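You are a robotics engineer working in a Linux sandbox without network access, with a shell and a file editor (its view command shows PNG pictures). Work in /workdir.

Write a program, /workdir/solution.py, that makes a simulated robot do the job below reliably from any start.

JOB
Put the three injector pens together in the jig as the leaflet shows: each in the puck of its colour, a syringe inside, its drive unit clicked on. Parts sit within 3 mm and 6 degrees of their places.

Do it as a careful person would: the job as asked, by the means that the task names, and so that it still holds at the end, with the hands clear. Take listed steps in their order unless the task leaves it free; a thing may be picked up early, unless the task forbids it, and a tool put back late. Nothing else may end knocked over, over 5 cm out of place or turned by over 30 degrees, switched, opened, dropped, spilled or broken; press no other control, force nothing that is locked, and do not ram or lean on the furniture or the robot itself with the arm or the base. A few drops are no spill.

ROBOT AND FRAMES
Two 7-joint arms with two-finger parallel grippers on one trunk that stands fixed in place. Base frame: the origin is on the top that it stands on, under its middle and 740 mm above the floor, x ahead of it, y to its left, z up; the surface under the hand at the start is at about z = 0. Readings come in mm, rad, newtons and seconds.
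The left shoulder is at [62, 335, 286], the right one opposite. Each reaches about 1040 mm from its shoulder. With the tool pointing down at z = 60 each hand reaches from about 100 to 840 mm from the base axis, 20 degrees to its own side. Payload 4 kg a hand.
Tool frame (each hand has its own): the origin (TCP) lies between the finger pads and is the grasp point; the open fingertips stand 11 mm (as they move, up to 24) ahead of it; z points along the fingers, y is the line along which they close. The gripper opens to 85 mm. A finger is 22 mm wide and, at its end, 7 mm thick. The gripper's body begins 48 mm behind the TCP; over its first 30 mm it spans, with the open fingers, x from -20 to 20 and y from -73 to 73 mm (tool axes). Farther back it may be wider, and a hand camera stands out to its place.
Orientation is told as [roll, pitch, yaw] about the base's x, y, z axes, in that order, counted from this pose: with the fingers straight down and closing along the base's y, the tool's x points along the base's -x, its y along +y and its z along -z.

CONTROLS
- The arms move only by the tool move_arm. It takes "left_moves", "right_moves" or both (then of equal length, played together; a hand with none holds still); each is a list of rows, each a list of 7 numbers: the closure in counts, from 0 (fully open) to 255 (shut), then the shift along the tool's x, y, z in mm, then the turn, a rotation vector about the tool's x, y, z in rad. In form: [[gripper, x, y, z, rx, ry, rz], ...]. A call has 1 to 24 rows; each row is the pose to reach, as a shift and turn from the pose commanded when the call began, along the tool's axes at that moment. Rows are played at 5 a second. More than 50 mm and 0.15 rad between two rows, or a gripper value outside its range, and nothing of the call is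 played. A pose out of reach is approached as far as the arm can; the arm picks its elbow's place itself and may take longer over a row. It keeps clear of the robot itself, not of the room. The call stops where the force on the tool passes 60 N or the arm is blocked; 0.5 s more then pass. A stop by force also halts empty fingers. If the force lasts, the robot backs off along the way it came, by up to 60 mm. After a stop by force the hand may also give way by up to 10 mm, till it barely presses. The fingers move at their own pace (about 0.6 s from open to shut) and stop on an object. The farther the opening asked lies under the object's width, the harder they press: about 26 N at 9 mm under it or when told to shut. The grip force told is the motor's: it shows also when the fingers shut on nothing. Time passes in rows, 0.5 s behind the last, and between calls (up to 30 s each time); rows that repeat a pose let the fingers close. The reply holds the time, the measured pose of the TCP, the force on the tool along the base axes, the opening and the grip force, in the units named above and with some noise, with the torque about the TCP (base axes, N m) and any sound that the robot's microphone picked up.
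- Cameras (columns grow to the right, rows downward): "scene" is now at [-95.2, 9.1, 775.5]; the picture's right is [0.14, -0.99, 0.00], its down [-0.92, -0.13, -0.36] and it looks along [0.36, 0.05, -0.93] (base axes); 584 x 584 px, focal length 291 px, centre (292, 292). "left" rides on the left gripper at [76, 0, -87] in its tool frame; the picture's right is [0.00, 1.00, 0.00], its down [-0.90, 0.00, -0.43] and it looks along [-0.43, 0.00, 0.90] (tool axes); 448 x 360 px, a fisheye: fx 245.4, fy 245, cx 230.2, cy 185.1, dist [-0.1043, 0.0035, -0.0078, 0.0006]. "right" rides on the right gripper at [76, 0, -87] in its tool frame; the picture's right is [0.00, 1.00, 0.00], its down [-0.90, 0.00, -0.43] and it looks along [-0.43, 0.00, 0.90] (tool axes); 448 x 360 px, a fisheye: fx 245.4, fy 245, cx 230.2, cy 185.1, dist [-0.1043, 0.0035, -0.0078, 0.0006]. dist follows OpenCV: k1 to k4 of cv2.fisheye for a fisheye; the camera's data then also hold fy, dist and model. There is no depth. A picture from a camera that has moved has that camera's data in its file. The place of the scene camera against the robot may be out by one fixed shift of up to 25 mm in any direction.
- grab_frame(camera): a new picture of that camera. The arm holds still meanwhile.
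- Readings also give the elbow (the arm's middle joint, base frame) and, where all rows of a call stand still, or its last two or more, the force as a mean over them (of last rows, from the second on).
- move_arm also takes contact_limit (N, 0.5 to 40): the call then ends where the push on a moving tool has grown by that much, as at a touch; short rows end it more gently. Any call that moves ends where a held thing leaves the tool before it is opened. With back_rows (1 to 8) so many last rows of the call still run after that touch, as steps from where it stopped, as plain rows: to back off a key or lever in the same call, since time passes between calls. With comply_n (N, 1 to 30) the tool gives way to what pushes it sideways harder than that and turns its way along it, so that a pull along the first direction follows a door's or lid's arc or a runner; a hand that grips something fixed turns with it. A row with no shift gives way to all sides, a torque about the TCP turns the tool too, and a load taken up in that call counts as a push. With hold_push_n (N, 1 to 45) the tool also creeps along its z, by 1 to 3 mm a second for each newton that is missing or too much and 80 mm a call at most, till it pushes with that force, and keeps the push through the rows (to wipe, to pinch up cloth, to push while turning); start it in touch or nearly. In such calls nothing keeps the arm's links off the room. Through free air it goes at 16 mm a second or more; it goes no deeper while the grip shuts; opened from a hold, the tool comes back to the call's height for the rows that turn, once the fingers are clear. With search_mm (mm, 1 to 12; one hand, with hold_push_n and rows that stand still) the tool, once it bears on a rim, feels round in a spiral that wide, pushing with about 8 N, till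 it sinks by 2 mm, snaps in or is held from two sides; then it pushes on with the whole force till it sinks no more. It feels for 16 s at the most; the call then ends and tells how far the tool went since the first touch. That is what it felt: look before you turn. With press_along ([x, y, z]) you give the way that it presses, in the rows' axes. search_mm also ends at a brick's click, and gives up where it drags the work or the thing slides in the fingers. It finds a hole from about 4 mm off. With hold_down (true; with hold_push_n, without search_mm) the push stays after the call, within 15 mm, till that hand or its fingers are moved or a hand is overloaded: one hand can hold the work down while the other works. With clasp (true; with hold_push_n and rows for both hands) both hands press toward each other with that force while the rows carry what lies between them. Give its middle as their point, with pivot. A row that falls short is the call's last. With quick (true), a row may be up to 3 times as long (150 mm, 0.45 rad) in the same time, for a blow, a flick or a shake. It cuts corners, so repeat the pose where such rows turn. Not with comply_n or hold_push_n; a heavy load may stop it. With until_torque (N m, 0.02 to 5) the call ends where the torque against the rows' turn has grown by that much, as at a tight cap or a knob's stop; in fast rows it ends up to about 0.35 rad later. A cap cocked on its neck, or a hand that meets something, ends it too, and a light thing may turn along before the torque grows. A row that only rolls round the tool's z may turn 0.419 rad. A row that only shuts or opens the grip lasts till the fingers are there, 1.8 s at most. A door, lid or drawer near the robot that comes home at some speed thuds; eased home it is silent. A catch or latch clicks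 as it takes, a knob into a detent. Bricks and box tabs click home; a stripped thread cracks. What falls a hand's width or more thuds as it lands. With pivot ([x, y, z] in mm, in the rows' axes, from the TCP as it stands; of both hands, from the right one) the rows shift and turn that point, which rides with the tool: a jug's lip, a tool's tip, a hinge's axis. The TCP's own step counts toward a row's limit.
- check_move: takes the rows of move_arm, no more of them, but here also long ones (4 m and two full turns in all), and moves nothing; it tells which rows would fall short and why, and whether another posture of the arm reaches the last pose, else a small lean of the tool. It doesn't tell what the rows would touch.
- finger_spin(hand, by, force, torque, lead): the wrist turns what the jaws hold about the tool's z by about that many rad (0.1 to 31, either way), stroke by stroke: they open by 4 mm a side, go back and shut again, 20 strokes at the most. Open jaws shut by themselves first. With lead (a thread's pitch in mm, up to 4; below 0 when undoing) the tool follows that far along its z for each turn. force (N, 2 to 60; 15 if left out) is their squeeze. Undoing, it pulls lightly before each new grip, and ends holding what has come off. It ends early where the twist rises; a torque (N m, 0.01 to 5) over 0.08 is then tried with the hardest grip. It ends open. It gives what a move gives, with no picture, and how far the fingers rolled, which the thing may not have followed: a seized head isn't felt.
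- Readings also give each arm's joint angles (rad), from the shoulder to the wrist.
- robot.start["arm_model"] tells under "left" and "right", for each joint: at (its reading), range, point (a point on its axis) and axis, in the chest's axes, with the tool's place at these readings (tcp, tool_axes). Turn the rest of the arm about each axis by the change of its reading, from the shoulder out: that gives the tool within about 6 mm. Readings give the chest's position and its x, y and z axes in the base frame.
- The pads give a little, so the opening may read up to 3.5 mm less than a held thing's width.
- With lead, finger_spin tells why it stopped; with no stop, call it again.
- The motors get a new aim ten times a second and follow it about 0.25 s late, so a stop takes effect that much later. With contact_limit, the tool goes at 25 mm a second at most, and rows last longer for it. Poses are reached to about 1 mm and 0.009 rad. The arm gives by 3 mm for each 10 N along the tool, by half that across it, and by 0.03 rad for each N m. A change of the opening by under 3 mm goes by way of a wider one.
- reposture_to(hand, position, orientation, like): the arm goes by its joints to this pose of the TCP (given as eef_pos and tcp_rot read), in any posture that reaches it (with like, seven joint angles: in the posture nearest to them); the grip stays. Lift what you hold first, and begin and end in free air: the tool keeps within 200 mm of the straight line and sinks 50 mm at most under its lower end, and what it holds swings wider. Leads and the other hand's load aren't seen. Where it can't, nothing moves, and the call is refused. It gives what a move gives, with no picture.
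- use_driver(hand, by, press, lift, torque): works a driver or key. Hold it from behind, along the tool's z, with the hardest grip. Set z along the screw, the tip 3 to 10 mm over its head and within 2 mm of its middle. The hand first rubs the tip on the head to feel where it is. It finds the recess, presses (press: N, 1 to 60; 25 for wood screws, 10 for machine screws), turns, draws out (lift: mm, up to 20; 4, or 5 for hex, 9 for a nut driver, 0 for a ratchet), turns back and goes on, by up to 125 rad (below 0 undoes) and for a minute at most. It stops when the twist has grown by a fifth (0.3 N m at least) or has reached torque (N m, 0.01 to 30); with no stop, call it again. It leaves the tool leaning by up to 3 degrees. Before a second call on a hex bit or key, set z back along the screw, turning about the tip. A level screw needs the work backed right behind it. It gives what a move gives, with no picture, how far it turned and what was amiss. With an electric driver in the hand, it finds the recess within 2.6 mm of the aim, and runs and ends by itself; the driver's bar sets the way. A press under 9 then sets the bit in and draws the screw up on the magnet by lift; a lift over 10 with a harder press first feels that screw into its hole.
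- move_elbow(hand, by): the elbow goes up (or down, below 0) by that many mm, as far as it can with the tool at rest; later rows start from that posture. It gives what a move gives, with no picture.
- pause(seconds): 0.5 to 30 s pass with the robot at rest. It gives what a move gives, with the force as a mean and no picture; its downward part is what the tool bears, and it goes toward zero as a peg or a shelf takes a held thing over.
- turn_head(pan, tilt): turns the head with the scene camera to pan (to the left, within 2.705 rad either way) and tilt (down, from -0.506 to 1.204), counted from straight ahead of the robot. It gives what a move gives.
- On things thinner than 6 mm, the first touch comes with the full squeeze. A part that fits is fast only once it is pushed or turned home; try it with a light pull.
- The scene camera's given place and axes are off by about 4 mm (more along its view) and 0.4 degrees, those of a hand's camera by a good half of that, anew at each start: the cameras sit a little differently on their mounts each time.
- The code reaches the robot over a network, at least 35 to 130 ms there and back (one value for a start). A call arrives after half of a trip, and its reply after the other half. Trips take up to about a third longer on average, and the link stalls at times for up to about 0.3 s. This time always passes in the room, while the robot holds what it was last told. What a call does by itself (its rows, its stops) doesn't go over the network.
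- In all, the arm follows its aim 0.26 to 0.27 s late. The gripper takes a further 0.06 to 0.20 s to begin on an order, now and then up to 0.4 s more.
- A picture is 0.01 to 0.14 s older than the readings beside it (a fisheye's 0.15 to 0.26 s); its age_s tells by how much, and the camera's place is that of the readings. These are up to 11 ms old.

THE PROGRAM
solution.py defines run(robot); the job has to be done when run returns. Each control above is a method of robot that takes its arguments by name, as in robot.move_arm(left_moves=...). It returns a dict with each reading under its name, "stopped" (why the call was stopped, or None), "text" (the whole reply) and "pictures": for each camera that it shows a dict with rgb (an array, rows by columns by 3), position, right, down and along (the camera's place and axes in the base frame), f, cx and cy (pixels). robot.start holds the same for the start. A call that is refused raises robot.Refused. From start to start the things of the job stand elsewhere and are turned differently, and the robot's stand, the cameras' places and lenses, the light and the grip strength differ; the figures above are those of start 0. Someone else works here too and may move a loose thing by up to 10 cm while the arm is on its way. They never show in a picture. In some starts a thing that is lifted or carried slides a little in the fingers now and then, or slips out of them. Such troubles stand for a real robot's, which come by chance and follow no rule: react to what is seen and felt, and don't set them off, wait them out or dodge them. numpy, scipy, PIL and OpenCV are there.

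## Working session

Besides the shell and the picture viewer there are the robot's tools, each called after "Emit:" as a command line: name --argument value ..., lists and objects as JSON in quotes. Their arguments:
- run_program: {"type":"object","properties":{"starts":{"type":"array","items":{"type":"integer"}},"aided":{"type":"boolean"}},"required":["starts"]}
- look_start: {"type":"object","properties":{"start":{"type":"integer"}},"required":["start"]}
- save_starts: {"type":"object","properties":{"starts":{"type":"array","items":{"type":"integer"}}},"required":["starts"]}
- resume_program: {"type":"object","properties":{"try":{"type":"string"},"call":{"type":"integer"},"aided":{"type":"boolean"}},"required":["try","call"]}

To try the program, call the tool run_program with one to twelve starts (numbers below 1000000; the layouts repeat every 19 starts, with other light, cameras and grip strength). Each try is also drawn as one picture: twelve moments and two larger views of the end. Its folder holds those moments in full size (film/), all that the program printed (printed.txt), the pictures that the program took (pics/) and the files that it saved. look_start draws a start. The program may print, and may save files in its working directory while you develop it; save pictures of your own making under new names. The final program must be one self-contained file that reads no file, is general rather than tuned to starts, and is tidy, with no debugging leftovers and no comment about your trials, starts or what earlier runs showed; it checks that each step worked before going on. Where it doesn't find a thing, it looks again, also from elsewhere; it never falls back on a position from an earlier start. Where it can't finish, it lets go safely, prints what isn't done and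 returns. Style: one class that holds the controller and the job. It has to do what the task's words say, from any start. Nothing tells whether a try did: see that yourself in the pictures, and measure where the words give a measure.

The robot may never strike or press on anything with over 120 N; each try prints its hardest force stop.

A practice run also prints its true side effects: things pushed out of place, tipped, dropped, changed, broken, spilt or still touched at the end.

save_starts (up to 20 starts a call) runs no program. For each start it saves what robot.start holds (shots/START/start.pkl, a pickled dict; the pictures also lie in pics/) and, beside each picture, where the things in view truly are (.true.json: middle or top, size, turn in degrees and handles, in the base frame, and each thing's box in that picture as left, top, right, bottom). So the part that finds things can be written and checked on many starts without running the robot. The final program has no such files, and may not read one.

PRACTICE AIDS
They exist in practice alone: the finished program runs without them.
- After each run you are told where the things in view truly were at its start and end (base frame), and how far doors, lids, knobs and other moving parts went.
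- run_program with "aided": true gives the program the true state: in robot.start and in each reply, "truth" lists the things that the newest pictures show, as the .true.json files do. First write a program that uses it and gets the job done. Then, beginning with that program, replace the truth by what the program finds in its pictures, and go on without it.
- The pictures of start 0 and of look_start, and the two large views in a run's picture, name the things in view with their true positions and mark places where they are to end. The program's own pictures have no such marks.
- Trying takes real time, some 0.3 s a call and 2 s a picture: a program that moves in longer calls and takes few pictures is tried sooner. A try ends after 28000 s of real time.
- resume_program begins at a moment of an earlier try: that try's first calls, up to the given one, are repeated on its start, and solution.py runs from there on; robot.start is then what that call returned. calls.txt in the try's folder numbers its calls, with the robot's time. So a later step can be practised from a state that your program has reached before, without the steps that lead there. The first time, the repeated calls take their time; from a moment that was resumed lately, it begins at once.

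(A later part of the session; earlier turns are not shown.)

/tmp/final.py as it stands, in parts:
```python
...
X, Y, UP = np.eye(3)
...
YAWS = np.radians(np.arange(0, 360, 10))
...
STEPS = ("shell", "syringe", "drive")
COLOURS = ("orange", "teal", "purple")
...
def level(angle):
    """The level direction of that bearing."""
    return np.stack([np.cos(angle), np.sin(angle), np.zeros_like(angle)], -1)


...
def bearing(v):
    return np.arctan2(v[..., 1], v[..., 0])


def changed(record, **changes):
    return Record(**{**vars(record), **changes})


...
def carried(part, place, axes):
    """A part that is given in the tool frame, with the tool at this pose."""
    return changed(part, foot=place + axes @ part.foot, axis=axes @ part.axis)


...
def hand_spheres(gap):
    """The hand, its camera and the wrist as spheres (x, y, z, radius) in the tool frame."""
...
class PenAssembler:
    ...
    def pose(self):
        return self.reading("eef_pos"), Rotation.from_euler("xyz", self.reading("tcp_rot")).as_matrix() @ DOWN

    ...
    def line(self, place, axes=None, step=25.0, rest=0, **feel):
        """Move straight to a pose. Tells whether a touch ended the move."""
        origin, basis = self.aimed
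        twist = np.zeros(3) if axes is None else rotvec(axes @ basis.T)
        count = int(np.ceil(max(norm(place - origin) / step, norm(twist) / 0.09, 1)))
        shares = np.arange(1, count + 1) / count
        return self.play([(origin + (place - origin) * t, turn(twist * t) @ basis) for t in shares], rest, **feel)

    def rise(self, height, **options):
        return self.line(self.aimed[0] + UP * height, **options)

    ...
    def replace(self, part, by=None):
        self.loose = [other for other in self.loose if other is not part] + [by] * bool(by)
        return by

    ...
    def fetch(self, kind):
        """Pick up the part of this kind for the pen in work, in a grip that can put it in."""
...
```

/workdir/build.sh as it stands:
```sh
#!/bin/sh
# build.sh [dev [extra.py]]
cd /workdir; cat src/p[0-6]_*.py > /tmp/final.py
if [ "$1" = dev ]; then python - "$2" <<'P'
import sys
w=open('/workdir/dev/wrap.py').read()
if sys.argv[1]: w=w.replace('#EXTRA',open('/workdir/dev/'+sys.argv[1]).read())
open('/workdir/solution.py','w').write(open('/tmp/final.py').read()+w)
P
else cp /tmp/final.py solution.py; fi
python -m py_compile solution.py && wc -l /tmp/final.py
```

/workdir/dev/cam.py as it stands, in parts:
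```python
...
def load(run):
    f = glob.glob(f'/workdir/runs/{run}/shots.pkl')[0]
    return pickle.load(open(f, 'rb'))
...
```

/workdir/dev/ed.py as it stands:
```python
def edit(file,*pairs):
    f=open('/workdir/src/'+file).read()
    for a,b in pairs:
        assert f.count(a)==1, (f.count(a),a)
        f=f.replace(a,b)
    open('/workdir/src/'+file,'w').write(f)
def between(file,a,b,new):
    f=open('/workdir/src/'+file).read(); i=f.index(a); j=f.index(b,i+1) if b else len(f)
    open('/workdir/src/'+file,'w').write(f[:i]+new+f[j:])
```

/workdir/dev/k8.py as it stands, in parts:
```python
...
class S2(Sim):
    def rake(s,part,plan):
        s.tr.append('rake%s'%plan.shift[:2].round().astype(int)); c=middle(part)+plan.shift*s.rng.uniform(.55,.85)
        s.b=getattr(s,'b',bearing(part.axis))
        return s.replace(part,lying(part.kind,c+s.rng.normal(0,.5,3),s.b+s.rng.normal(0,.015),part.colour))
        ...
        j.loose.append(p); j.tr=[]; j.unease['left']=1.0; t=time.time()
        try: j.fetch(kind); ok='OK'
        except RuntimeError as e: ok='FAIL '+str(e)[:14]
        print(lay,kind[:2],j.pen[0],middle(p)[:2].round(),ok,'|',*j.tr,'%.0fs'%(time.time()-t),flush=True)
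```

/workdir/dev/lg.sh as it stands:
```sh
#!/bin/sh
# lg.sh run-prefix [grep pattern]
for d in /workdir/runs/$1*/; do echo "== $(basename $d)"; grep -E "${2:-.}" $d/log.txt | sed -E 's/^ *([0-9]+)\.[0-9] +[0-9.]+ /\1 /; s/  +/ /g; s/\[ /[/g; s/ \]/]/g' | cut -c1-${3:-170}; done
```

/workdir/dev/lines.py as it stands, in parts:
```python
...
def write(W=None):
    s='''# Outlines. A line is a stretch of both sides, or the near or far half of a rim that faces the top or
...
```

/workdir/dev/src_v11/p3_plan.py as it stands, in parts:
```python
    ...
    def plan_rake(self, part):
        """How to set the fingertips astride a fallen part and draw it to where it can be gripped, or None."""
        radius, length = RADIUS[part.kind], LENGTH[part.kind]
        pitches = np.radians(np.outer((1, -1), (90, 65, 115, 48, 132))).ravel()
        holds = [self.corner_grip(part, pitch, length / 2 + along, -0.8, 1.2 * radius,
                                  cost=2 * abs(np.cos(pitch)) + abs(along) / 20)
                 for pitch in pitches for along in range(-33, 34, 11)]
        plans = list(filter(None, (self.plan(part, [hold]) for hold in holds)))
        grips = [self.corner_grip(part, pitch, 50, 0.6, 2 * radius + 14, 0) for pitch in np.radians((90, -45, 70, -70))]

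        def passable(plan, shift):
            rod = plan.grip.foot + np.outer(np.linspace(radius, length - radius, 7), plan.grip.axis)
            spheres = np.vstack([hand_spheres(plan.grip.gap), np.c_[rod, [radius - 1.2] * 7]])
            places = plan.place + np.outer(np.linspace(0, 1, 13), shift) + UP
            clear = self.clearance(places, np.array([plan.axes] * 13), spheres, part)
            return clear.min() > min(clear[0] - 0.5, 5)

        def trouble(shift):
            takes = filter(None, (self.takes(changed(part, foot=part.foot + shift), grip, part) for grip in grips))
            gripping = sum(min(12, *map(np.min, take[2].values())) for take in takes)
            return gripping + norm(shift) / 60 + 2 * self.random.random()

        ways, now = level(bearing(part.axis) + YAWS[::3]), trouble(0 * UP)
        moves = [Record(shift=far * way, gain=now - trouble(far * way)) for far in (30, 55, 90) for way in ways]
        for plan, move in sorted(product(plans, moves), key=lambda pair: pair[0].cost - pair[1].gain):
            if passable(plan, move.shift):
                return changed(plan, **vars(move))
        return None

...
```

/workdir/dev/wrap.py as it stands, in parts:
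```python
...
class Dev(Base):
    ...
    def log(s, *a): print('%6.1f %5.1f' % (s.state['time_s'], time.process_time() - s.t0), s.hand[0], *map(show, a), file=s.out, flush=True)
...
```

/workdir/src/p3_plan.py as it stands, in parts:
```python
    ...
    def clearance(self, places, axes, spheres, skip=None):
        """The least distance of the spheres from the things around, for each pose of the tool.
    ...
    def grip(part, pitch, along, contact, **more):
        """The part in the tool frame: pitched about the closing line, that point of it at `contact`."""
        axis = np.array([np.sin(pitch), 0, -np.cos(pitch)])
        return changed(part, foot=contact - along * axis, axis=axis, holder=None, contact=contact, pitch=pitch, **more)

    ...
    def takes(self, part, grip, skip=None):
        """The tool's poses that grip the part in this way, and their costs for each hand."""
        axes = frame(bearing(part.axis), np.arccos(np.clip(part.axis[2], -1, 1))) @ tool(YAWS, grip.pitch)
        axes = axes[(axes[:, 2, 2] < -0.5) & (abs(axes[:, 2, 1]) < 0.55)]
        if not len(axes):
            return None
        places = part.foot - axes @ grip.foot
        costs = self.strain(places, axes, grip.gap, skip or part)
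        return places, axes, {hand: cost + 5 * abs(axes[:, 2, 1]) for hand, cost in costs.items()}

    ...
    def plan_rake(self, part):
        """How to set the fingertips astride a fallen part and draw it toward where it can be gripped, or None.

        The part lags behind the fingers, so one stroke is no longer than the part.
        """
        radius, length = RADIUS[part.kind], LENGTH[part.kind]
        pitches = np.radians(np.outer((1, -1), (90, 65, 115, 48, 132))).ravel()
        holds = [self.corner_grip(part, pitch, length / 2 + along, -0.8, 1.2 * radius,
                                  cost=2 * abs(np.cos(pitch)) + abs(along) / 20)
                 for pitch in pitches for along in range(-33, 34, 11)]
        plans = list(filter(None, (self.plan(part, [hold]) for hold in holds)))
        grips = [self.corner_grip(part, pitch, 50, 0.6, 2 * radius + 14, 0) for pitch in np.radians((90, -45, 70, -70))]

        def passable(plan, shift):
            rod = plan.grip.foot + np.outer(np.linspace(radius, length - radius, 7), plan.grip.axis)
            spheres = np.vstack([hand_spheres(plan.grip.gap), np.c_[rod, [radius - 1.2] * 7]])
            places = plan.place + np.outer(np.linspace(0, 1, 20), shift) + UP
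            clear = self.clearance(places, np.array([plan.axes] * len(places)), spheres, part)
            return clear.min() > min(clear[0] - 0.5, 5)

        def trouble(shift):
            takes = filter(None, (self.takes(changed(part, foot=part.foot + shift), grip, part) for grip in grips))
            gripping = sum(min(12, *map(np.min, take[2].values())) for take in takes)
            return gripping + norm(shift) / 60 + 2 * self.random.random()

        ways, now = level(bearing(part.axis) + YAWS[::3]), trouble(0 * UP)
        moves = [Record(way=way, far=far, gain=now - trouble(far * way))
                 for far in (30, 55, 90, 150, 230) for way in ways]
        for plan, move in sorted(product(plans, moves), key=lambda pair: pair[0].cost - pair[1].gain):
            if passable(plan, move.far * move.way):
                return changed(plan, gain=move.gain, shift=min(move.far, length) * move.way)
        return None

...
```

```bash
cd /workdir/dev; cp src_v11/p3_plan.py ../src/p3_plan.py; python - <<'E'
from ed import *
edit('p3_plan.py',
('''        """How to set the fingertips astride a fallen part and draw it to where it can be gripped, or None."""
''','''        """How to set the fingertips astride a fallen part and draw it toward where it can be gripped, or None.

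        A stroke that begins a longer way counts for its share of what is gained at the end of that way.
        """
'''))
between('p3_plan.py','        def passable(plan, shift):','        def trouble(shift):',
'''        def passable(place, axes, spheres, shift):
            places = place + np.outer(np.linspace(0, 1, 13), shift) + UP
            clear = self.clearance(places, np.array([axes] * 13), spheres, part)
            return clear.min() > min(clear[0] - 0.5, 1.5)

''')
between('p3_plan.py','        ways, now = level(bearing(part.axis)','        return None\n\n    def plan_put',
'''        rod = np.c_[np.outer(np.linspace(radius, length - radius, 7), part.axis), [radius - 1.2] * 7]
        now, moves = trouble(0 * UP), []
        for way in level(np.r_[bearing(part.axis) + YAWS[::3], self.slabs[0][1] + YAWS[::18]]):
            gains = {far: now - trouble(far * way) for far in (30, 55, 90, 150, 230, 320)
                     if passable(part.foot, np.eye(3), rod, far * way)}
            moves += [Record(shift=stroke * way, gain=max(gains[far] * stroke / far for far in gains if far >= stroke))
                      for stroke in gains if stroke < 100]
        for plan, move in sorted(product(plans, moves), key=lambda pair: pair[0].cost / 2 - pair[1].gain):
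            if passable(plan.place, plan.axes, hand_spheres(plan.grip.gap), move.shift):
                return changed(plan, **vars(move))
''')
f=open('k8.py').read()
f=f.replace("""        try: j.fetch(kind); ok='OK'
        except RuntimeError as e: ok='FAIL '+str(e)[:14]
""","""        for a in range(2):
            try: j.fetch(kind); ok='OK'; break
            except RuntimeError as e: ok='FAIL '+str(e)[:14]; j.unease[j.hand]+=1
""").replace("'rake%s'%","'%s'%").replace("s.b=getattr","s.hand=plan.hand; s.b=getattr")
open('k8.py','w').write(f)
E
(python k8.py 0 '(4,)' 12 & python k8.py 1 '(4,14,10)' 6; wait) | sed 's/  */ /g; s/\[ /[/g' | cut -c1-220
```

```text
4 sh p [379. -2.] OK | [1 -90] [-1 -90] r-52c15 >415,-175 r0c0 3s
4 sh p [373. -42.] OK | [0 -90] [0 -90] r-52c8 >400,-205 r0c0 6s
4 sy p [373. 4.] OK | [0 -30] [0 -30] [3 -90] [78 -45] r42c4 5s
4 sy p [384. 29.] OK | [0 -30] [-1 30] [0 -30] [0 -30] [0 -30] [0 -30] [0 -90] [0 -90] l52c16 12s
4 dr t [379. -100.] OK | [45 -78] r52c4 >265,380 r-30c2 2s
4 dr t [373. 100.] FAIL no way to grip | [0 -30] [0 -30] [0 -30] [0 -30] 9s
4 sh o [372. 59.] OK | [0 -90] [0 -90] [0 -90] r52c13 >205,395 r-30c2 4s
4 sh o [379. -50.] OK | [0 -90] [78 -45] r52c4 >250,380 r-30c2 3s
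4 sy o [367. 61.] FAIL no way to grip | 5s
4 sy p [374. 14.] FAIL no way to grip | 4s
4 dr p [379. -13.] FAIL no way to grip | 5s
10 sh t [391. -103.] OK | r52c8 >250,305 r-15c1 3s
10 sy o [366. -183.] OK | [44 79] r90c6 >400,80 l42c5 3s
10 dr p [388. -98.] OK | r52c11 >250,305 r-15c1 4s
4 dr p [377. 85.] FAIL no way to grip | [0 30] [0 -30] [0 30] [0 -30] [0 30] [0 -30] [-1 -30] [0 -30] 17s
10 sh o [380. -144.] OK | [16 26] r42c6 >415,110 r0c0 3s
10 sy t [374. -200.] OK | [43 79] r42c6 2s
10 dr o [377. -182.] OK | [27 48] r42c4 >415,245 r-15c1 3s
4 sh o [379. 91.] OK | [-2 -90] [0 -90] [-1 -90] [0 -90] r52c5 >235,350 r-15c1 8s
4 sy o [374. -85.] OK | [0 -90] r70c7 >415,-220 r42c2 3s
14 sh o [433. 28.] OK | [15 26] l52c10 >250,-85 l0c1 7s
4 dr o [377. -103.] OK | [0 -90] r-52c10 >385,-205 r0c1 5s
14 sy p [415. 24.] OK | [44 79] l52c9 2s
14 dr t [435. -29.] OK | l-90c11 >235,-115 r52c5 >265,350 r-30c2 4s
14 sh o [426. 29.] OK | [26 15] r52c6 >400,350 r-30c2 3s
14 sy o [425. -100.] OK | [28 -47] r42c3 1s
4 sh p [379. 106.] OK | [0 -30] [0 -30] [0 -30] [0 -90] [0 -90] [0 -90] r52c6 >220,335 r-15c3 11s
14 dr t [420. -121.] OK | [0 -90] r52c7 >160,215 r-15c1 2s
4 sy o [368. 7.] FAIL no way to grip | 5s
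4 dr p [378. 6.] OK | [0 -30] [2 -30] [0 -90] [48 -76] r52c4 >220,335 r-15c1 6s
```

```bash
cd /workdir; sed -n '/def plan_rake/,/def plan_put/p' src/p3_plan.py; awk 'length>120' src/*; cp -r src dev/src_v12
cat > dev/x_hover.py <<'E'
# drops where the hand is nearly at rest: right after the lift, or over the pen
def chosen(s):
    if not hasattr(s, 'drops'):
        s.rng = np.random.default_rng(int(abs(s.robot.start['left_eef_pos'][1]) * 10) + 7)
        s.drops = {k: (COLOURS[s.rng.integers(3)], s.rng.random() < 0.35) for k in STEPS}
    d = s.drops.get(s.held.kind)
    return d if d and d[0] == s.pen else None
def drop(s):
    del s.drops[s.held.kind]
    s.log('DROP', carried(s.held, *s.pose())); s.gap = s.held.width + 5; s.held = None
    try: s.line(s.aimed[0] + level(np.array(s.rng.uniform(0, 6.28))) * s.rng.uniform(0, 15), step=5, rest=2)
    except RuntimeError: pass
    raise RuntimeError('dropped on purpose')
_view = Dev.view_of_rim
def view_of_rim(s, *a):
    d = chosen(s)
    if d and d[1]: s.rise(s.rng.uniform(0, 50)); drop(s)
    v = _view(s, *a)
    if d: drop(s)
    return v
Dev.view_of_rim = view_of_rim
E
./build.sh dev x_hover.py
```

```text
    def plan_rake(self, part):
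        """How to set the fingertips astride a fallen part and draw it toward where it can be gripped, or None.

        A stroke that begins a longer way counts for its share of what is gained at the end of that way.
        """
        radius, length = RADIUS[part.kind], LENGTH[part.kind]
        pitches = np.radians(np.outer((1, -1), (90, 65, 115, 48, 132))).ravel()
        holds = [self.corner_grip(part, pitch, length / 2 + along, -0.8, 1.2 * radius,
                                  cost=2 * abs(np.cos(pitch)) + abs(along) / 20)
                 for pitch in pitches for along in range(-33, 34, 11)]
        plans = list(filter(None, (self.plan(part, [hold]) for hold in holds)))
        grips = [self.corner_grip(part, pitch, 50, 0.6, 2 * radius + 14, 0) for pitch in np.radians((90, -45, 70, -70))]

        def passable(place, axes, spheres, shift):
            places = place + np.outer(np.linspace(0, 1, 13), shift) + UP
            clear = self.clearance(places, np.array([axes] * 13), spheres, part)
            return clear.min() > min(clear[0] - 0.5, 1.5)

        def trouble(shift):
            takes = filter(None, (self.takes(changed(part, foot=part.foot + shift), grip, part) for grip in grips))
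            gripping = sum(min(12, *map(np.min, take[2].values())) for take in takes)
            return gripping + norm(shift) / 60 + 2 * self.random.random()

        rod = np.c_[np.outer(np.linspace(radius, length - radius, 7), part.axis), [radius - 1.2] * 7]
        now, moves = trouble(0 * UP), []
        for way in level(np.r_[bearing(part.axis) + YAWS[::3], self.slabs[0][1] + YAWS[::18]]):
            gains = {far: now - trouble(far * way) for far in (30, 55, 90, 150, 230, 320)
                     if passable(part.foot, np.eye(3), rod, far * way)}
            moves += [Record(shift=stroke * way, gain=max(gains[far] * stroke / far for far in gains if far >= stroke))
                      for stroke in gains if stroke < 100]
        for plan, move in sorted(product(plans, moves), key=lambda pair: pair[0].cost / 2 - pair[1].gain):
            if passable(plan.place, plan.axes, hand_spheres(plan.grip.gap), move.shift):
                return changed(plan, **vars(move))
        return None

    def plan_put(self, goals):
1634 /tmp/final.py
```

Emit:
run_program --starts '[251,257,258,259,260,261,262,263]' --aided true

```text
start 251: the program ran to its end; ended at 887 s after 478 calls; force stops 0; side effects: none; picture: runs/041_start251/film.png
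truly, at the start (base frame, mm): orange pen shell middle [260.0, 183.0, 57.0], turned 117.0 degrees; filled pen syringe middle [290.0, 277.0, 52.0], turned 117.0 degrees; teal pen shell middle [198.0, 151.0, 57.0], turned 117.0 degrees; filled pen syringe middle [228.0, 245.0, 52.0], turned 117.0 degrees; purple pen shell middle [322.0, 215.0, 57.0], turned 117.0 degrees; filled pen syringe middle [166.0, 213.0, 52.0], turned 117.0 degrees; orange drive unit middle [308.0, -49.0, 47.0], turned -44.0 degrees; teal drive unit middle [239.0, 26.0, 37.0], turned 97.0 degrees; purple drive unit middle [271.0, -239.0, 49.0], turned -125.0 degrees; leaflet middle [485.0, 138.0, 133.0], turned -90.0 degrees; shell board middle [244.0, 214.0, 24.0], turned -63.0 degrees; drive unit board middle [238.0, -254.0, 12.0], turned -119.0 degrees
truly, at the end (base frame, mm): orange pen shell middle [320.0, 85.0, 55.0], turned 87.0 degrees; teal pen shell middle [320.0, 0.0, 55.0], turned 161.0 degrees; purple pen shell middle [320.0, -85.0, 55.0], turned 97.0 degrees; orange drive unit middle [320.0, 85.0, 125.0], turned 165.0 degrees; teal drive unit middle [320.0, 0.0, 125.0], turned 86.0 degrees; purple drive unit middle [320.0, -85.0, 125.0], turned -125.0 degrees; test vial middle [355.0, 803.0, 39.0], turned 90.0 degrees; spacer sleeve middle [310.0, -795.0, 35.0], turned 90.0 degrees; test vial middle [420.0, 803.0, 39.0], turned 90.0 degrees; test vial middle [290.0, 803.0, 39.0], turned 90.0 degrees; spacer sleeve middle [255.0, -795.0, 35.0], turned 90.0 degrees; spacer sleeve middle [310.0, -855.0, 35.0], turned 90.0 degrees; test vial middle [420.0, 865.0, 39.0], turned 90.0 degrees; test vial middle [290.0, 865.0, 39.0], turned 90.0 degrees; spacer sleeve middle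 [255.0, -855.0, 35.0], turned 90.0 degrees; spacer board middle [200.0, -825.0, 16.0], turned -90.0 degrees
Mishap: dropped on purpose
Mishap: dropped on purpose
Mishap: dropped on purpose
All three pens are assembled.

start 257: the program ran to its end; ended at 974 s after 510 calls; force stops 0; side effects: none; picture: runs/041_start257/film.png
truly, at the start (base frame, mm): orange pen shell middle [289.0, 153.0, 57.0], turned 115.0 degrees; filled pen syringe middle [323.0, 247.0, 52.0], turned 115.0 degrees; teal pen shell middle [226.0, 123.0, 57.0], turned 115.0 degrees; filled pen syringe middle [259.0, 217.0, 52.0], turned 115.0 degrees; purple pen shell middle [353.0, 183.0, 57.0], turned 115.0 degrees; filled pen syringe middle [196.0, 187.0, 52.0], turned 115.0 degrees; orange drive unit middle [181.0, -233.0, 37.0], turned 40.0 degrees; teal drive unit middle [401.0, -254.0, 37.0], turned 172.0 degrees; purple drive unit middle [236.0, -219.0, 37.0], turned -168.0 degrees; drive unit board middle [350.0, -330.0, 12.0], turned -90.0 degrees; leaflet middle [560.0, -14.0, 133.0], turned -94.0 degrees; shell board middle [274.0, 185.0, 24.0], turned -65.0 degrees
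truly, at the end (base frame, mm): orange pen shell middle [320.0, -15.0, 55.0], turned 143.0 degrees; teal pen shell middle [320.0, -99.0, 55.0], turned 85.0 degrees; purple pen shell middle [320.0, -185.0, 55.0], turned 104.0 degrees; orange drive unit middle [320.0, -15.0, 125.0], turned 80.0 degrees; teal drive unit middle [320.0, -99.0, 125.0], turned -178.0 degrees; purple drive unit middle [320.0, -185.0, 125.0], turned -149.0 degrees; test vial middle [355.0, 703.0, 39.0], turned 90.0 degrees; test vial middle [420.0, 703.0, 39.0], turned 90.0 degrees; drive unit board middle [350.0, -330.0, 12.0], turned -90.0 degrees; spacer sleeve middle [310.0, -895.0, 35.0], turned 90.0 degrees; spacer sleeve middle [255.0, -895.0, 35.0], turned 90.0 degrees
Mishap: dropped on purpose
Mishap: dropped on purpose
Mishap: dropped on purpose
All three pens are assembled.

start 258: the program ran to its end; ended at 640 s after 374 calls; force stops 0; side effects: none; picture: runs/041_start258/film.png
truly, at the start (base frame, mm): orange pen shell middle [255.0, 221.0, 57.0], turned 105.0 degrees; filled pen syringe middle [303.0, 307.0, 52.0], turned 105.0 degrees; teal pen shell middle [187.0, 203.0, 57.0], turned 105.0 degrees; filled pen syringe middle [236.0, 289.0, 52.0], turned 105.0 degrees; purple pen shell middle [322.0, 240.0, 57.0], turned 105.0 degrees; filled pen syringe middle [168.0, 270.0, 52.0], turned 105.0 degrees; orange drive unit middle [222.0, -11.0, 47.0], turned 100.0 degrees; teal drive unit middle [270.0, -348.0, 37.0], turned 10.0 degrees; purple drive unit middle [297.0, -80.0, 37.0], turned 162.0 degrees; leaflet middle [473.0, -78.0, 133.0], turned -89.0 degrees; shell board middle [245.0, 255.0, 24.0], turned -75.0 degrees; drive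 unit board middle [250.0, -280.0, 12.0], turned -90.0 degrees
truly, at the end (base frame, mm): orange pen shell middle [220.0, 35.0, 55.0], turned 86.0 degrees; teal pen shell middle [220.0, -50.0, 55.0], turned 72.0 degrees; purple pen shell middle [221.0, -135.0, 55.0], turned 175.0 degrees; orange drive unit middle [220.0, 35.0, 125.0], turned 178.0 degrees; teal drive unit middle [220.0, -50.0, 125.0], turned 89.0 degrees; purple drive unit middle [221.0, -135.0, 125.0], turned 162.0 degrees; test vial middle [320.0, 753.0, 39.0], turned 90.0 degrees; test vial middle [190.0, 753.0, 39.0], turned 90.0 degrees; test vial middle [190.0, 815.0, 39.0], turned 90.0 degrees; spacer sleeve middle [210.0, -845.0, 35.0], turned 90.0 degrees; spacer sleeve middle [155.0, -845.0, 35.0], turned 90.0 degrees; spacer sleeve middle [210.0, -905.0, 35.0], turned 90.0 degrees; drive unit board middle [250.0, -280.0, 12.0], turned -90.0 degrees
Mishap: dropped on purpose
Mishap: dropped on purpose
Mishap: dropped on purpose
All three pens are assembled.

start 259: the program ran to its end; ended at 1181 s after 622 calls; force stops 0; side effects: none; picture: runs/041_start259/film.png
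truly, at the start (base frame, mm): orange pen shell middle [251.0, 211.0, 57.0], turned 105.0 degrees; filled pen syringe middle [301.0, 296.0, 52.0], turned 105.0 degrees; teal pen shell middle [183.0, 193.0, 57.0], turned 105.0 degrees; filled pen syringe middle [233.0, 279.0, 52.0], turned 105.0 degrees; purple pen shell middle [318.0, 229.0, 57.0], turned 105.0 degrees; filled pen syringe middle [165.0, 261.0, 52.0], turned 105.0 degrees; orange drive unit middle [185.0, -144.0, 37.0], turned 77.0 degrees; teal drive unit middle [340.0, 27.0, 47.0], turned 71.0 degrees; purple drive unit middle [190.0, -253.0, 37.0], turned 84.0 degrees; leaflet middle [562.0, 85.0, 133.0], turned -86.0 degrees; drive unit board middle [350.0, -230.0, 12.0], turned -90.0 degrees; shell board middle [242.0, 245.0, 24.0], turned -75.0 degrees
truly, at the end (base frame, mm): orange pen shell middle [320.0, 85.0, 55.0], turned -107.0 degrees; filled pen syringe middle [320.0, -85.0, 62.0], turned 101.0 degrees; teal pen shell middle [320.0, 0.0, 55.0], turned 75.0 degrees; purple pen shell middle [320.0, -85.0, 55.0], turned 163.0 degrees; orange drive unit middle [320.0, 85.0, 125.0], turned 127.0 degrees; teal drive unit middle [320.0, 0.0, 125.0], turned 10.0 degrees; purple drive unit middle [320.0, -85.0, 125.0], turned 94.0 degrees; spacer sleeve middle [310.0, -795.0, 35.0], turned 90.0 degrees; test vial middle [355.0, 803.0, 39.0], turned 90.0 degrees; test vial middle [420.0, 803.0, 39.0], turned 90.0 degrees; test vial middle [290.0, 803.0, 39.0], turned 90.0 degrees; spacer sleeve middle [255.0, -795.0, 35.0], turned 90.0 degrees; spacer sleeve middle [310.0, -855.0, 35.0], turned 90.0 degrees; test vial middle [355.0, 865.0, 39.0], turned 90.0 degrees; test vial middle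 [420.0, 865.0, 39.0], turned 90.0 degrees; test vial middle [290.0, 865.0, 39.0], turned 90.0 degrees
Mishap: stopped in row 13 (right hand): the held thing left the tool; the commanded pose is now the measured one
Mishap: dropped on purpose
Mishap: dropped on purpose
Mishap: dropped on purpose
All three pens are assembled.

start 260: the program ran to its end; ended at 834 s after 450 calls; force stops 0; side effects: none; picture: runs/041_start260/film.png
truly, at the start (base frame, mm): orange pen shell middle [177.0, 122.0, 57.0], turned 82.0 degrees; filled pen syringe middle [257.0, 181.0, 52.0], turned 82.0 degrees; teal pen shell middle [108.0, 132.0, 57.0], turned 82.0 degrees; filled pen syringe middle [187.0, 191.0, 52.0], turned 82.0 degrees; purple pen shell middle [247.0, 111.0, 57.0], turned 82.0 degrees; filled pen syringe middle [118.0, 201.0, 52.0], turned 82.0 degrees; orange drive unit middle [372.0, -392.0, 37.0], turned 21.0 degrees; teal drive unit middle [289.0, -7.0, 37.0], turned -155.0 degrees; purple drive unit middle [167.0, -192.0, 37.0], turned 54.0 degrees; leaflet middle [470.0, -87.0, 133.0], turned -90.0 degrees; shell board middle [182.0, 156.0, 24.0], turned -98.0 degrees; drive unit board middle [250.0, -330.0, 12.0], turned -90.0 degrees
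truly, at the end (base frame, mm): orange pen shell middle [220.0, -15.0, 55.0], turned 61.0 degrees; teal pen shell middle [220.0, -99.0, 55.0], turned -77.0 degrees; purple pen shell middle [220.0, -185.0, 55.0], turned 59.0 degrees; orange drive unit middle [220.0, -15.0, 125.0], turned 92.0 degrees; teal drive unit middle [220.0, -99.0, 125.0], turned -146.0 degrees; purple drive unit middle [220.0, -185.0, 125.0], turned 64.0 degrees; test vial middle [320.0, 703.0, 39.0], turned 90.0 degrees; drive unit board middle [250.0, -330.0, 12.0], turned -90.0 degrees; spacer sleeve middle [210.0, -895.0, 35.0], turned 90.0 degrees
Mishap: dropped on purpose
Mishap: dropped on purpose
Mishap: dropped on purpose
All three pens are assembled.

start 261: the program ran to its end; ended at 950 s after 508 calls; force stops 0; side effects: none; picture: runs/041_start261/film.png
truly, at the start (base frame, mm): orange pen shell middle [336.0, 185.0, 57.0], turned 92.0 degrees; filled pen syringe middle [403.0, 257.0, 52.0], turned 92.0 degrees; teal pen shell middle [266.0, 183.0, 57.0], turned 92.0 degrees; filled pen syringe middle [333.0, 255.0, 52.0], turned 92.0 degrees; purple pen shell middle [406.0, 187.0, 57.0], turned 92.0 degrees; filled pen syringe middle [263.0, 253.0, 52.0], turned 92.0 degrees; orange drive unit middle [273.0, -185.0, 37.0], turned 106.0 degrees; teal drive unit middle [355.0, -362.0, 49.0], turned 4.0 degrees; purple drive unit middle [358.0, -211.0, 37.0], turned 5.0 degrees; leaflet middle [595.0, -120.0, 133.0], turned -91.0 degrees; shell board middle [335.0, 220.0, 24.0], turned -88.0 degrees; drive unit board middle [322.0, -317.0, 12.0], turned -112.0 degrees
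truly, at the end (base frame, mm): orange pen shell middle [370.0, 35.0, 55.0], turned 148.0 degrees; teal pen shell middle [371.0, -50.0, 55.0], turned 82.0 degrees; purple pen shell middle [370.0, -135.0, 55.0], turned 63.0 degrees; orange drive unit middle [370.0, 35.0, 125.0], turned 126.0 degrees; teal drive unit middle [371.0, -50.0, 125.0], turned -153.0 degrees; purple drive unit middle [370.0, -135.0, 125.0], turned 15.0 degrees; test vial middle [405.0, 753.0, 39.0], turned 90.0 degrees; test vial middle [340.0, 753.0, 39.0], turned 90.0 degrees; test vial middle [470.0, 753.0, 39.0], turned 90.0 degrees; test vial middle [405.0, 815.0, 39.0], turned 90.0 degrees; test vial middle [470.0, 815.0, 39.0], turned 90.0 degrees; spacer sleeve middle [360.0, -845.0, 35.0], turned 90.0 degrees; spacer sleeve middle [305.0, -845.0, 35.0], turned 90.0 degrees; drive unit board middle [322.0, -317.0, 12.0], turned -112.0 degrees; spacer sleeve middle [360.0, -905.0, 35.0], turned 90.0 degrees; spacer sleeve middle [305.0, -905.0, 35.0], turned 90.0 degrees
Mishap: dropped on purpose
Mishap: dropped on purpose
Mishap: dropped on purpose
All three pens are assembled.

start 262: the program ran to its end; ended at 900 s after 475 calls; force stops 0; side effects: none; picture: runs/041_start262/film.png
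truly, at the start (base frame, mm): orange pen shell middle [268.0, 239.0, 57.0], turned 103.0 degrees; filled pen syringe middle [320.0, 323.0, 52.0], turned 103.0 degrees; teal pen shell middle [200.0, 223.0, 57.0], turned 103.0 degrees; filled pen syringe middle [252.0, 307.0, 52.0], turned 103.0 degrees; purple pen shell middle [336.0, 255.0, 57.0], turned 103.0 degrees; filled pen syringe middle [184.0, 291.0, 52.0], turned 103.0 degrees; orange drive unit middle [144.0, -278.0, 37.0], turned 156.0 degrees; teal drive unit middle [329.0, 49.0, 37.0], turned -28.0 degrees; purple drive unit middle [336.0, -151.0, 37.0], turned 36.0 degrees; leaflet middle [522.0, -28.0, 133.0], turned -89.0 degrees; drive unit board middle [300.0, -230.0, 12.0], turned -90.0 degrees; shell board middle [260.0, 273.0, 24.0], turned -77.0 degrees
truly, at the end (base frame, mm): orange pen shell middle [270.0, 85.0, 55.0], turned 83.0 degrees; filled pen syringe middle [270.0, -85.0, 62.0], turned 145.0 degrees; teal pen shell middle [270.0, 0.0, 55.0], turned 117.0 degrees; filled pen syringe middle [270.0, 0.0, 62.0], turned 88.0 degrees; purple pen shell middle [270.0, -85.0, 55.0], turned 64.0 degrees; orange drive unit middle [270.0, 85.0, 125.0], turned 138.0 degrees; teal drive unit middle [270.0, 0.0, 125.0], turned -8.0 degrees; purple drive unit middle [270.0, -85.0, 125.0], turned 76.0 degrees; test vial middle [370.0, 803.0, 39.0], turned 90.0 degrees; test vial middle [305.0, 803.0, 39.0], turned 90.0 degrees; spacer sleeve middle [260.0, -795.0, 35.0], turned 90.0 degrees; test vial middle [240.0, 803.0, 39.0], turned 90.0 degrees; spacer sleeve middle [205.0, -795.0, 35.0], turned 90.0 degrees; test vial middle [370.0, 865.0, 39.0], turned 90.0 degrees; test vial middle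 [305.0, 865.0, 39.0], turned 90.0 degrees; spacer sleeve middle [260.0, -855.0, 35.0], turned 90.0 degrees
Mishap: dropped on purpose
Mishap: dropped on purpose
Mishap: dropped on purpose
All three pens are assembled.

start 263: the program ran to its end; ended at 803 s after 462 calls; force stops 0; side effects: none; picture: runs/041_start263/film.png
truly, at the start (base frame, mm): orange pen shell middle [280.0, 99.0, 57.0], turned 117.0 degrees; filled pen syringe middle [310.0, 193.0, 52.0], turned 117.0 degrees; teal pen shell middle [218.0, 66.0, 57.0], turned 117.0 degrees; filled pen syringe middle [248.0, 161.0, 52.0], turned 117.0 degrees; purple pen shell middle [342.0, 131.0, 57.0], turned 117.0 degrees; filled pen syringe middle [185.0, 129.0, 52.0], turned 117.0 degrees; orange drive unit middle [355.0, -150.0, 37.0], turned 71.0 degrees; teal drive unit middle [168.0, -447.0, 37.0], turned 53.0 degrees; purple drive unit middle [283.0, -110.0, 47.0], turned 108.0 degrees; leaflet middle [524.0, -133.0, 133.0], turned -89.0 degrees; shell board middle [264.0, 130.0, 24.0], turned -63.0 degrees; drive unit board middle [300.0, -380.0, 12.0], turned -90.0 degrees
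truly, at the end (base frame, mm): orange pen shell middle [270.0, -65.0, 55.0], turned 97.0 degrees; teal pen shell middle [270.0, -150.0, 55.0], turned 117.0 degrees; purple pen shell middle [270.0, -235.0, 55.0], turned 86.0 degrees; orange drive unit middle [270.0, -65.0, 125.0], turned 33.0 degrees; teal drive unit middle [270.0, -150.0, 125.0], turned 172.0 degrees; purple drive unit middle [270.0, -235.0, 125.0], turned 109.0 degrees; test vial middle [370.0, 653.0, 39.0], turned 90.0 degrees; test vial middle [305.0, 653.0, 39.0], turned 90.0 degrees; test vial middle [370.0, 715.0, 39.0], turned 90.0 degrees; test vial middle [305.0, 715.0, 39.0], turned 90.0 degrees; test vial middle [240.0, 653.0, 39.0], turned 90.0 degrees; drive unit board middle [300.0, -380.0, 12.0], turned -90.0 degrees
Mishap: dropped on purpose
Mishap: dropped on purpose
Mishap: dropped on purpose
All three pens are assembled.
```

```bash
cd /workdir; dev/lg.sh 041 'RAKE|DROP <sy|SURVEY.*fitted [3-6]|neck open' 400 | sed -E 's/leaflet.*fitted/fitted/; s/ax\([^)]*\)//' | cut -c1-100 | tr '\n' ';' | sed 's/== /\n/g' ; python dev/ver.py 041 251:320:0 257:320:-100 258:220:-50 259:320:0 260:220:-100 261:370:-50 262:270:0 263:270:-150
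```

```text
041_start251;478 l neck open False;504 r DROP <sy [318.4 -2.4 208.] s0.45>;550 r neck open False;550 r SURVEY #72-82 fitted 5;586 r neck open False;674 r SURVEY #91-104 fitted 6;
041_start257;444 r neck open False;456 r DROP <sy [259.8 217.6 103.8]  s0.36>;503 r neck open True;503 r neck open True;503 r SURVEY #67-77 fitted 4;540 r neck open False;573 r neck open False;731 l RAKE <tdr [318.1 111.7 10.5]  s0.46> right [0. -30. 0.] gap 13 cost 1.8 pitch 90 contact [0. 0;
041_start258;257 r neck open True;257 r neck open True;326 r neck open False;361 r neck open False;380 r DROP <sy [219.5 -136.2 209.1]  s0.43>;427 r neck open False;427 r SURVEY #63-73 fitted 6;498 r SURVEY #76-86 fitted 6;
041_start259;781 r neck open False;799 r DROP <sy [320.3 -2.1 207.9]  s0.36>;842 r neck open False;842 r SURVEY #110-120 fitted 5;884 r neck open False;
041_start260;510 r neck open False;541 r neck open False;558 r DROP <sy [221.6 -185.7 207.4]  s0.43>;602 r neck open False;602 r SURVEY #86-96 fitted 6;669 r SURVEY #98-108 fitted 6;
041_start261;494 r neck open False;524 r neck open False;543 r DROP <sy [367.5 -135.2 206.9]  s0.42>;592 r neck open False;592 r SURVEY #81-91 fitted 6;753 r RAKE <tdr [490. -48.5 10.5]  s0.39> left [-30. -0.2 0.] gap 13 cost 5.2 pitch -90 contact [-0.;
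041_start262;512 r neck open False;526 r DROP <sy [269.4 -0.9 206.4]  s0.33>;569 r neck open False;569 r SURVEY #75-85 fitted 5;610 r neck open False;714 r SURVEY #94-107 fitted 6;
041_start263;267 l neck open True;322 r neck open True;322 r SURVEY #38-58 fitted 3;357 r neck open False;368 r DROP <sy [248.8 162.2 136.5]  s0.47>;414 r neck open True;414 r neck open True;414 r SURVEY #66-76 fitted 4;466 l neck open False;497 l neck open False;587 l SURVEY #91-104 fitted 6;/workdir/dev/ver.py:20: RuntimeWarning: invalid value encountered in arccos
  d=P-np.array(c['position']); D=np.linalg.norm(d); ang=np.arccos(d@c['along']/D)
```

View /tmp/a.png

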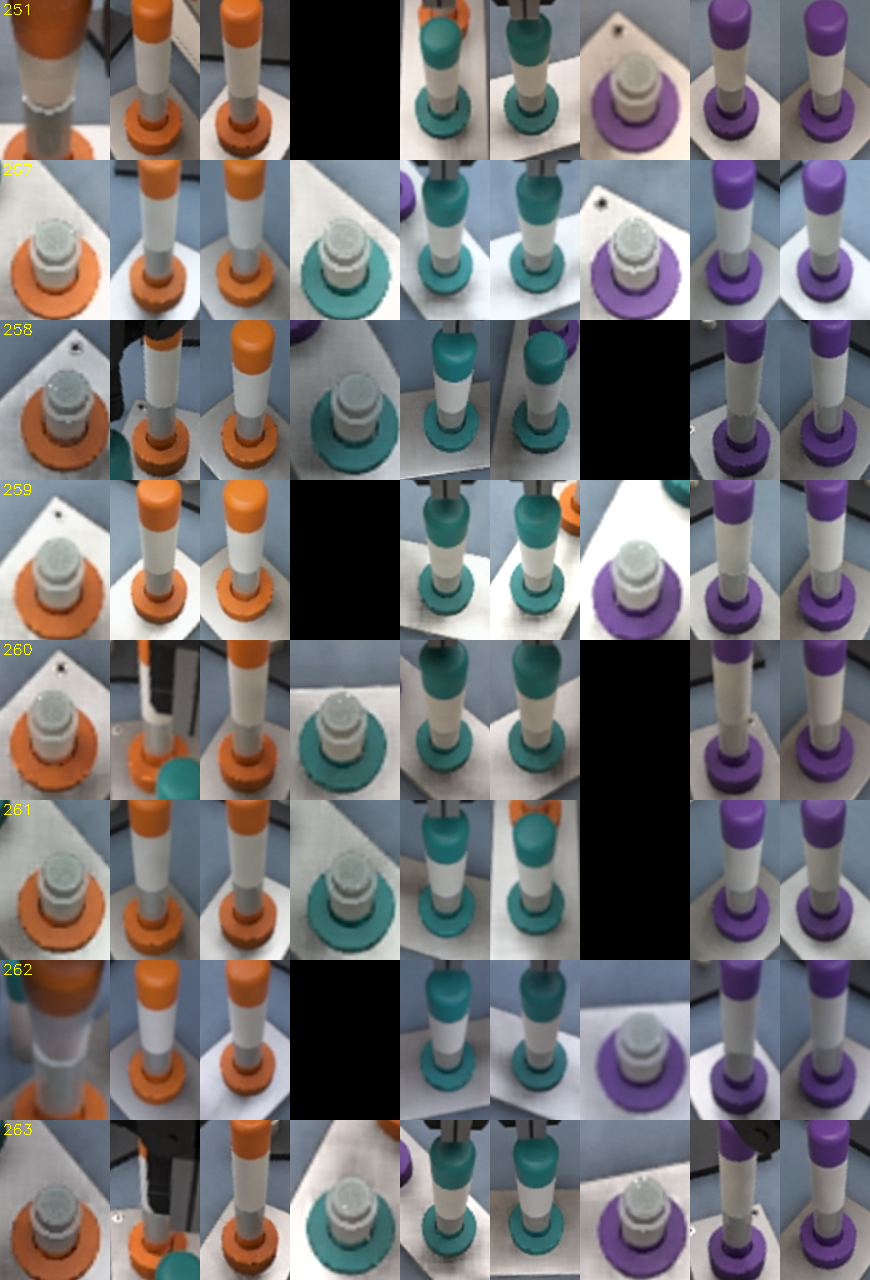

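```bash
cd /workdir; python - <<'E'
import pickle,glob
for f in sorted(glob.glob('runs/041_*/shots.pkl')):
    S=pickle.load(open(f,'rb')); last={}
    for i,s in enumerate(S):
        for t in s.get('truth',[]):
            if 'syringe' in t['name'] and t['centre'][2]==62: last[round(t['centre'][1]/10)]=(t['centre'],t['tilt'])
    print(f[5:17],*last.values())
E
./build.sh; awk 'length>120' solution.py; grep -c '^class ' solution.py; grep -n '#' solution.py | grep -iE 'start [0-9]|run [0-9]|trial|debug|todo'; grep -n 'print(' solution.py; python -m pyflakes solution.py 2>&1 | head -5
```

```text
041_start251 ([321.0, 85.0, 62.0], 0) ([320.0, 0.0, 62.0], 0) ([320.0, -85.0, 62.0], 0) ([323.0, 86.0, 62.0], 3)
041_start257 ([321.0, -15.0, 62.0], 0) ([320.0, -100.0, 62.0], 0) ([320.0, -185.0, 62.0], 0)
041_start258 ([220.0, 36.0, 62.0], 0) ([221.0, -50.0, 62.0], 0) ([220.0, -136.0, 62.0], 0)
041_start259 ([320.0, 85.0, 62.0], 0) ([320.0, 0.0, 62.0], 0) ([320.0, -85.0, 62.0], 0)
041_start260 ([220.0, -15.0, 62.0], 0) ([220.0, -100.0, 62.0], 0) ([220.0, -185.0, 62.0], 0)
041_start261 ([370.0, 36.0, 62.0], 0) ([370.0, -50.0, 62.0], 0) ([371.0, -135.0, 62.0], 0)
041_start262 ([270.0, 84.0, 62.0], 0) ([270.0, 0.0, 62.0], 0) ([270.0, -85.0, 62.0], 0) ([268.0, 87.0, 62.0], 3)
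041_start263 ([269.0, -65.0, 62.0], 0) ([270.0, -149.0, 62.0], 0) ([270.0, -235.0, 62.0], 0) ([270.0, -66.0, 62.0], 0)
1634 /tmp/final.py
1
1585:                print(f"Mishap: {mishap}")
1630:        print("Not fitted: " + ", ".join(missing) if missing else "All three pens are assembled.")
python3.13: No module named pyflakes
```

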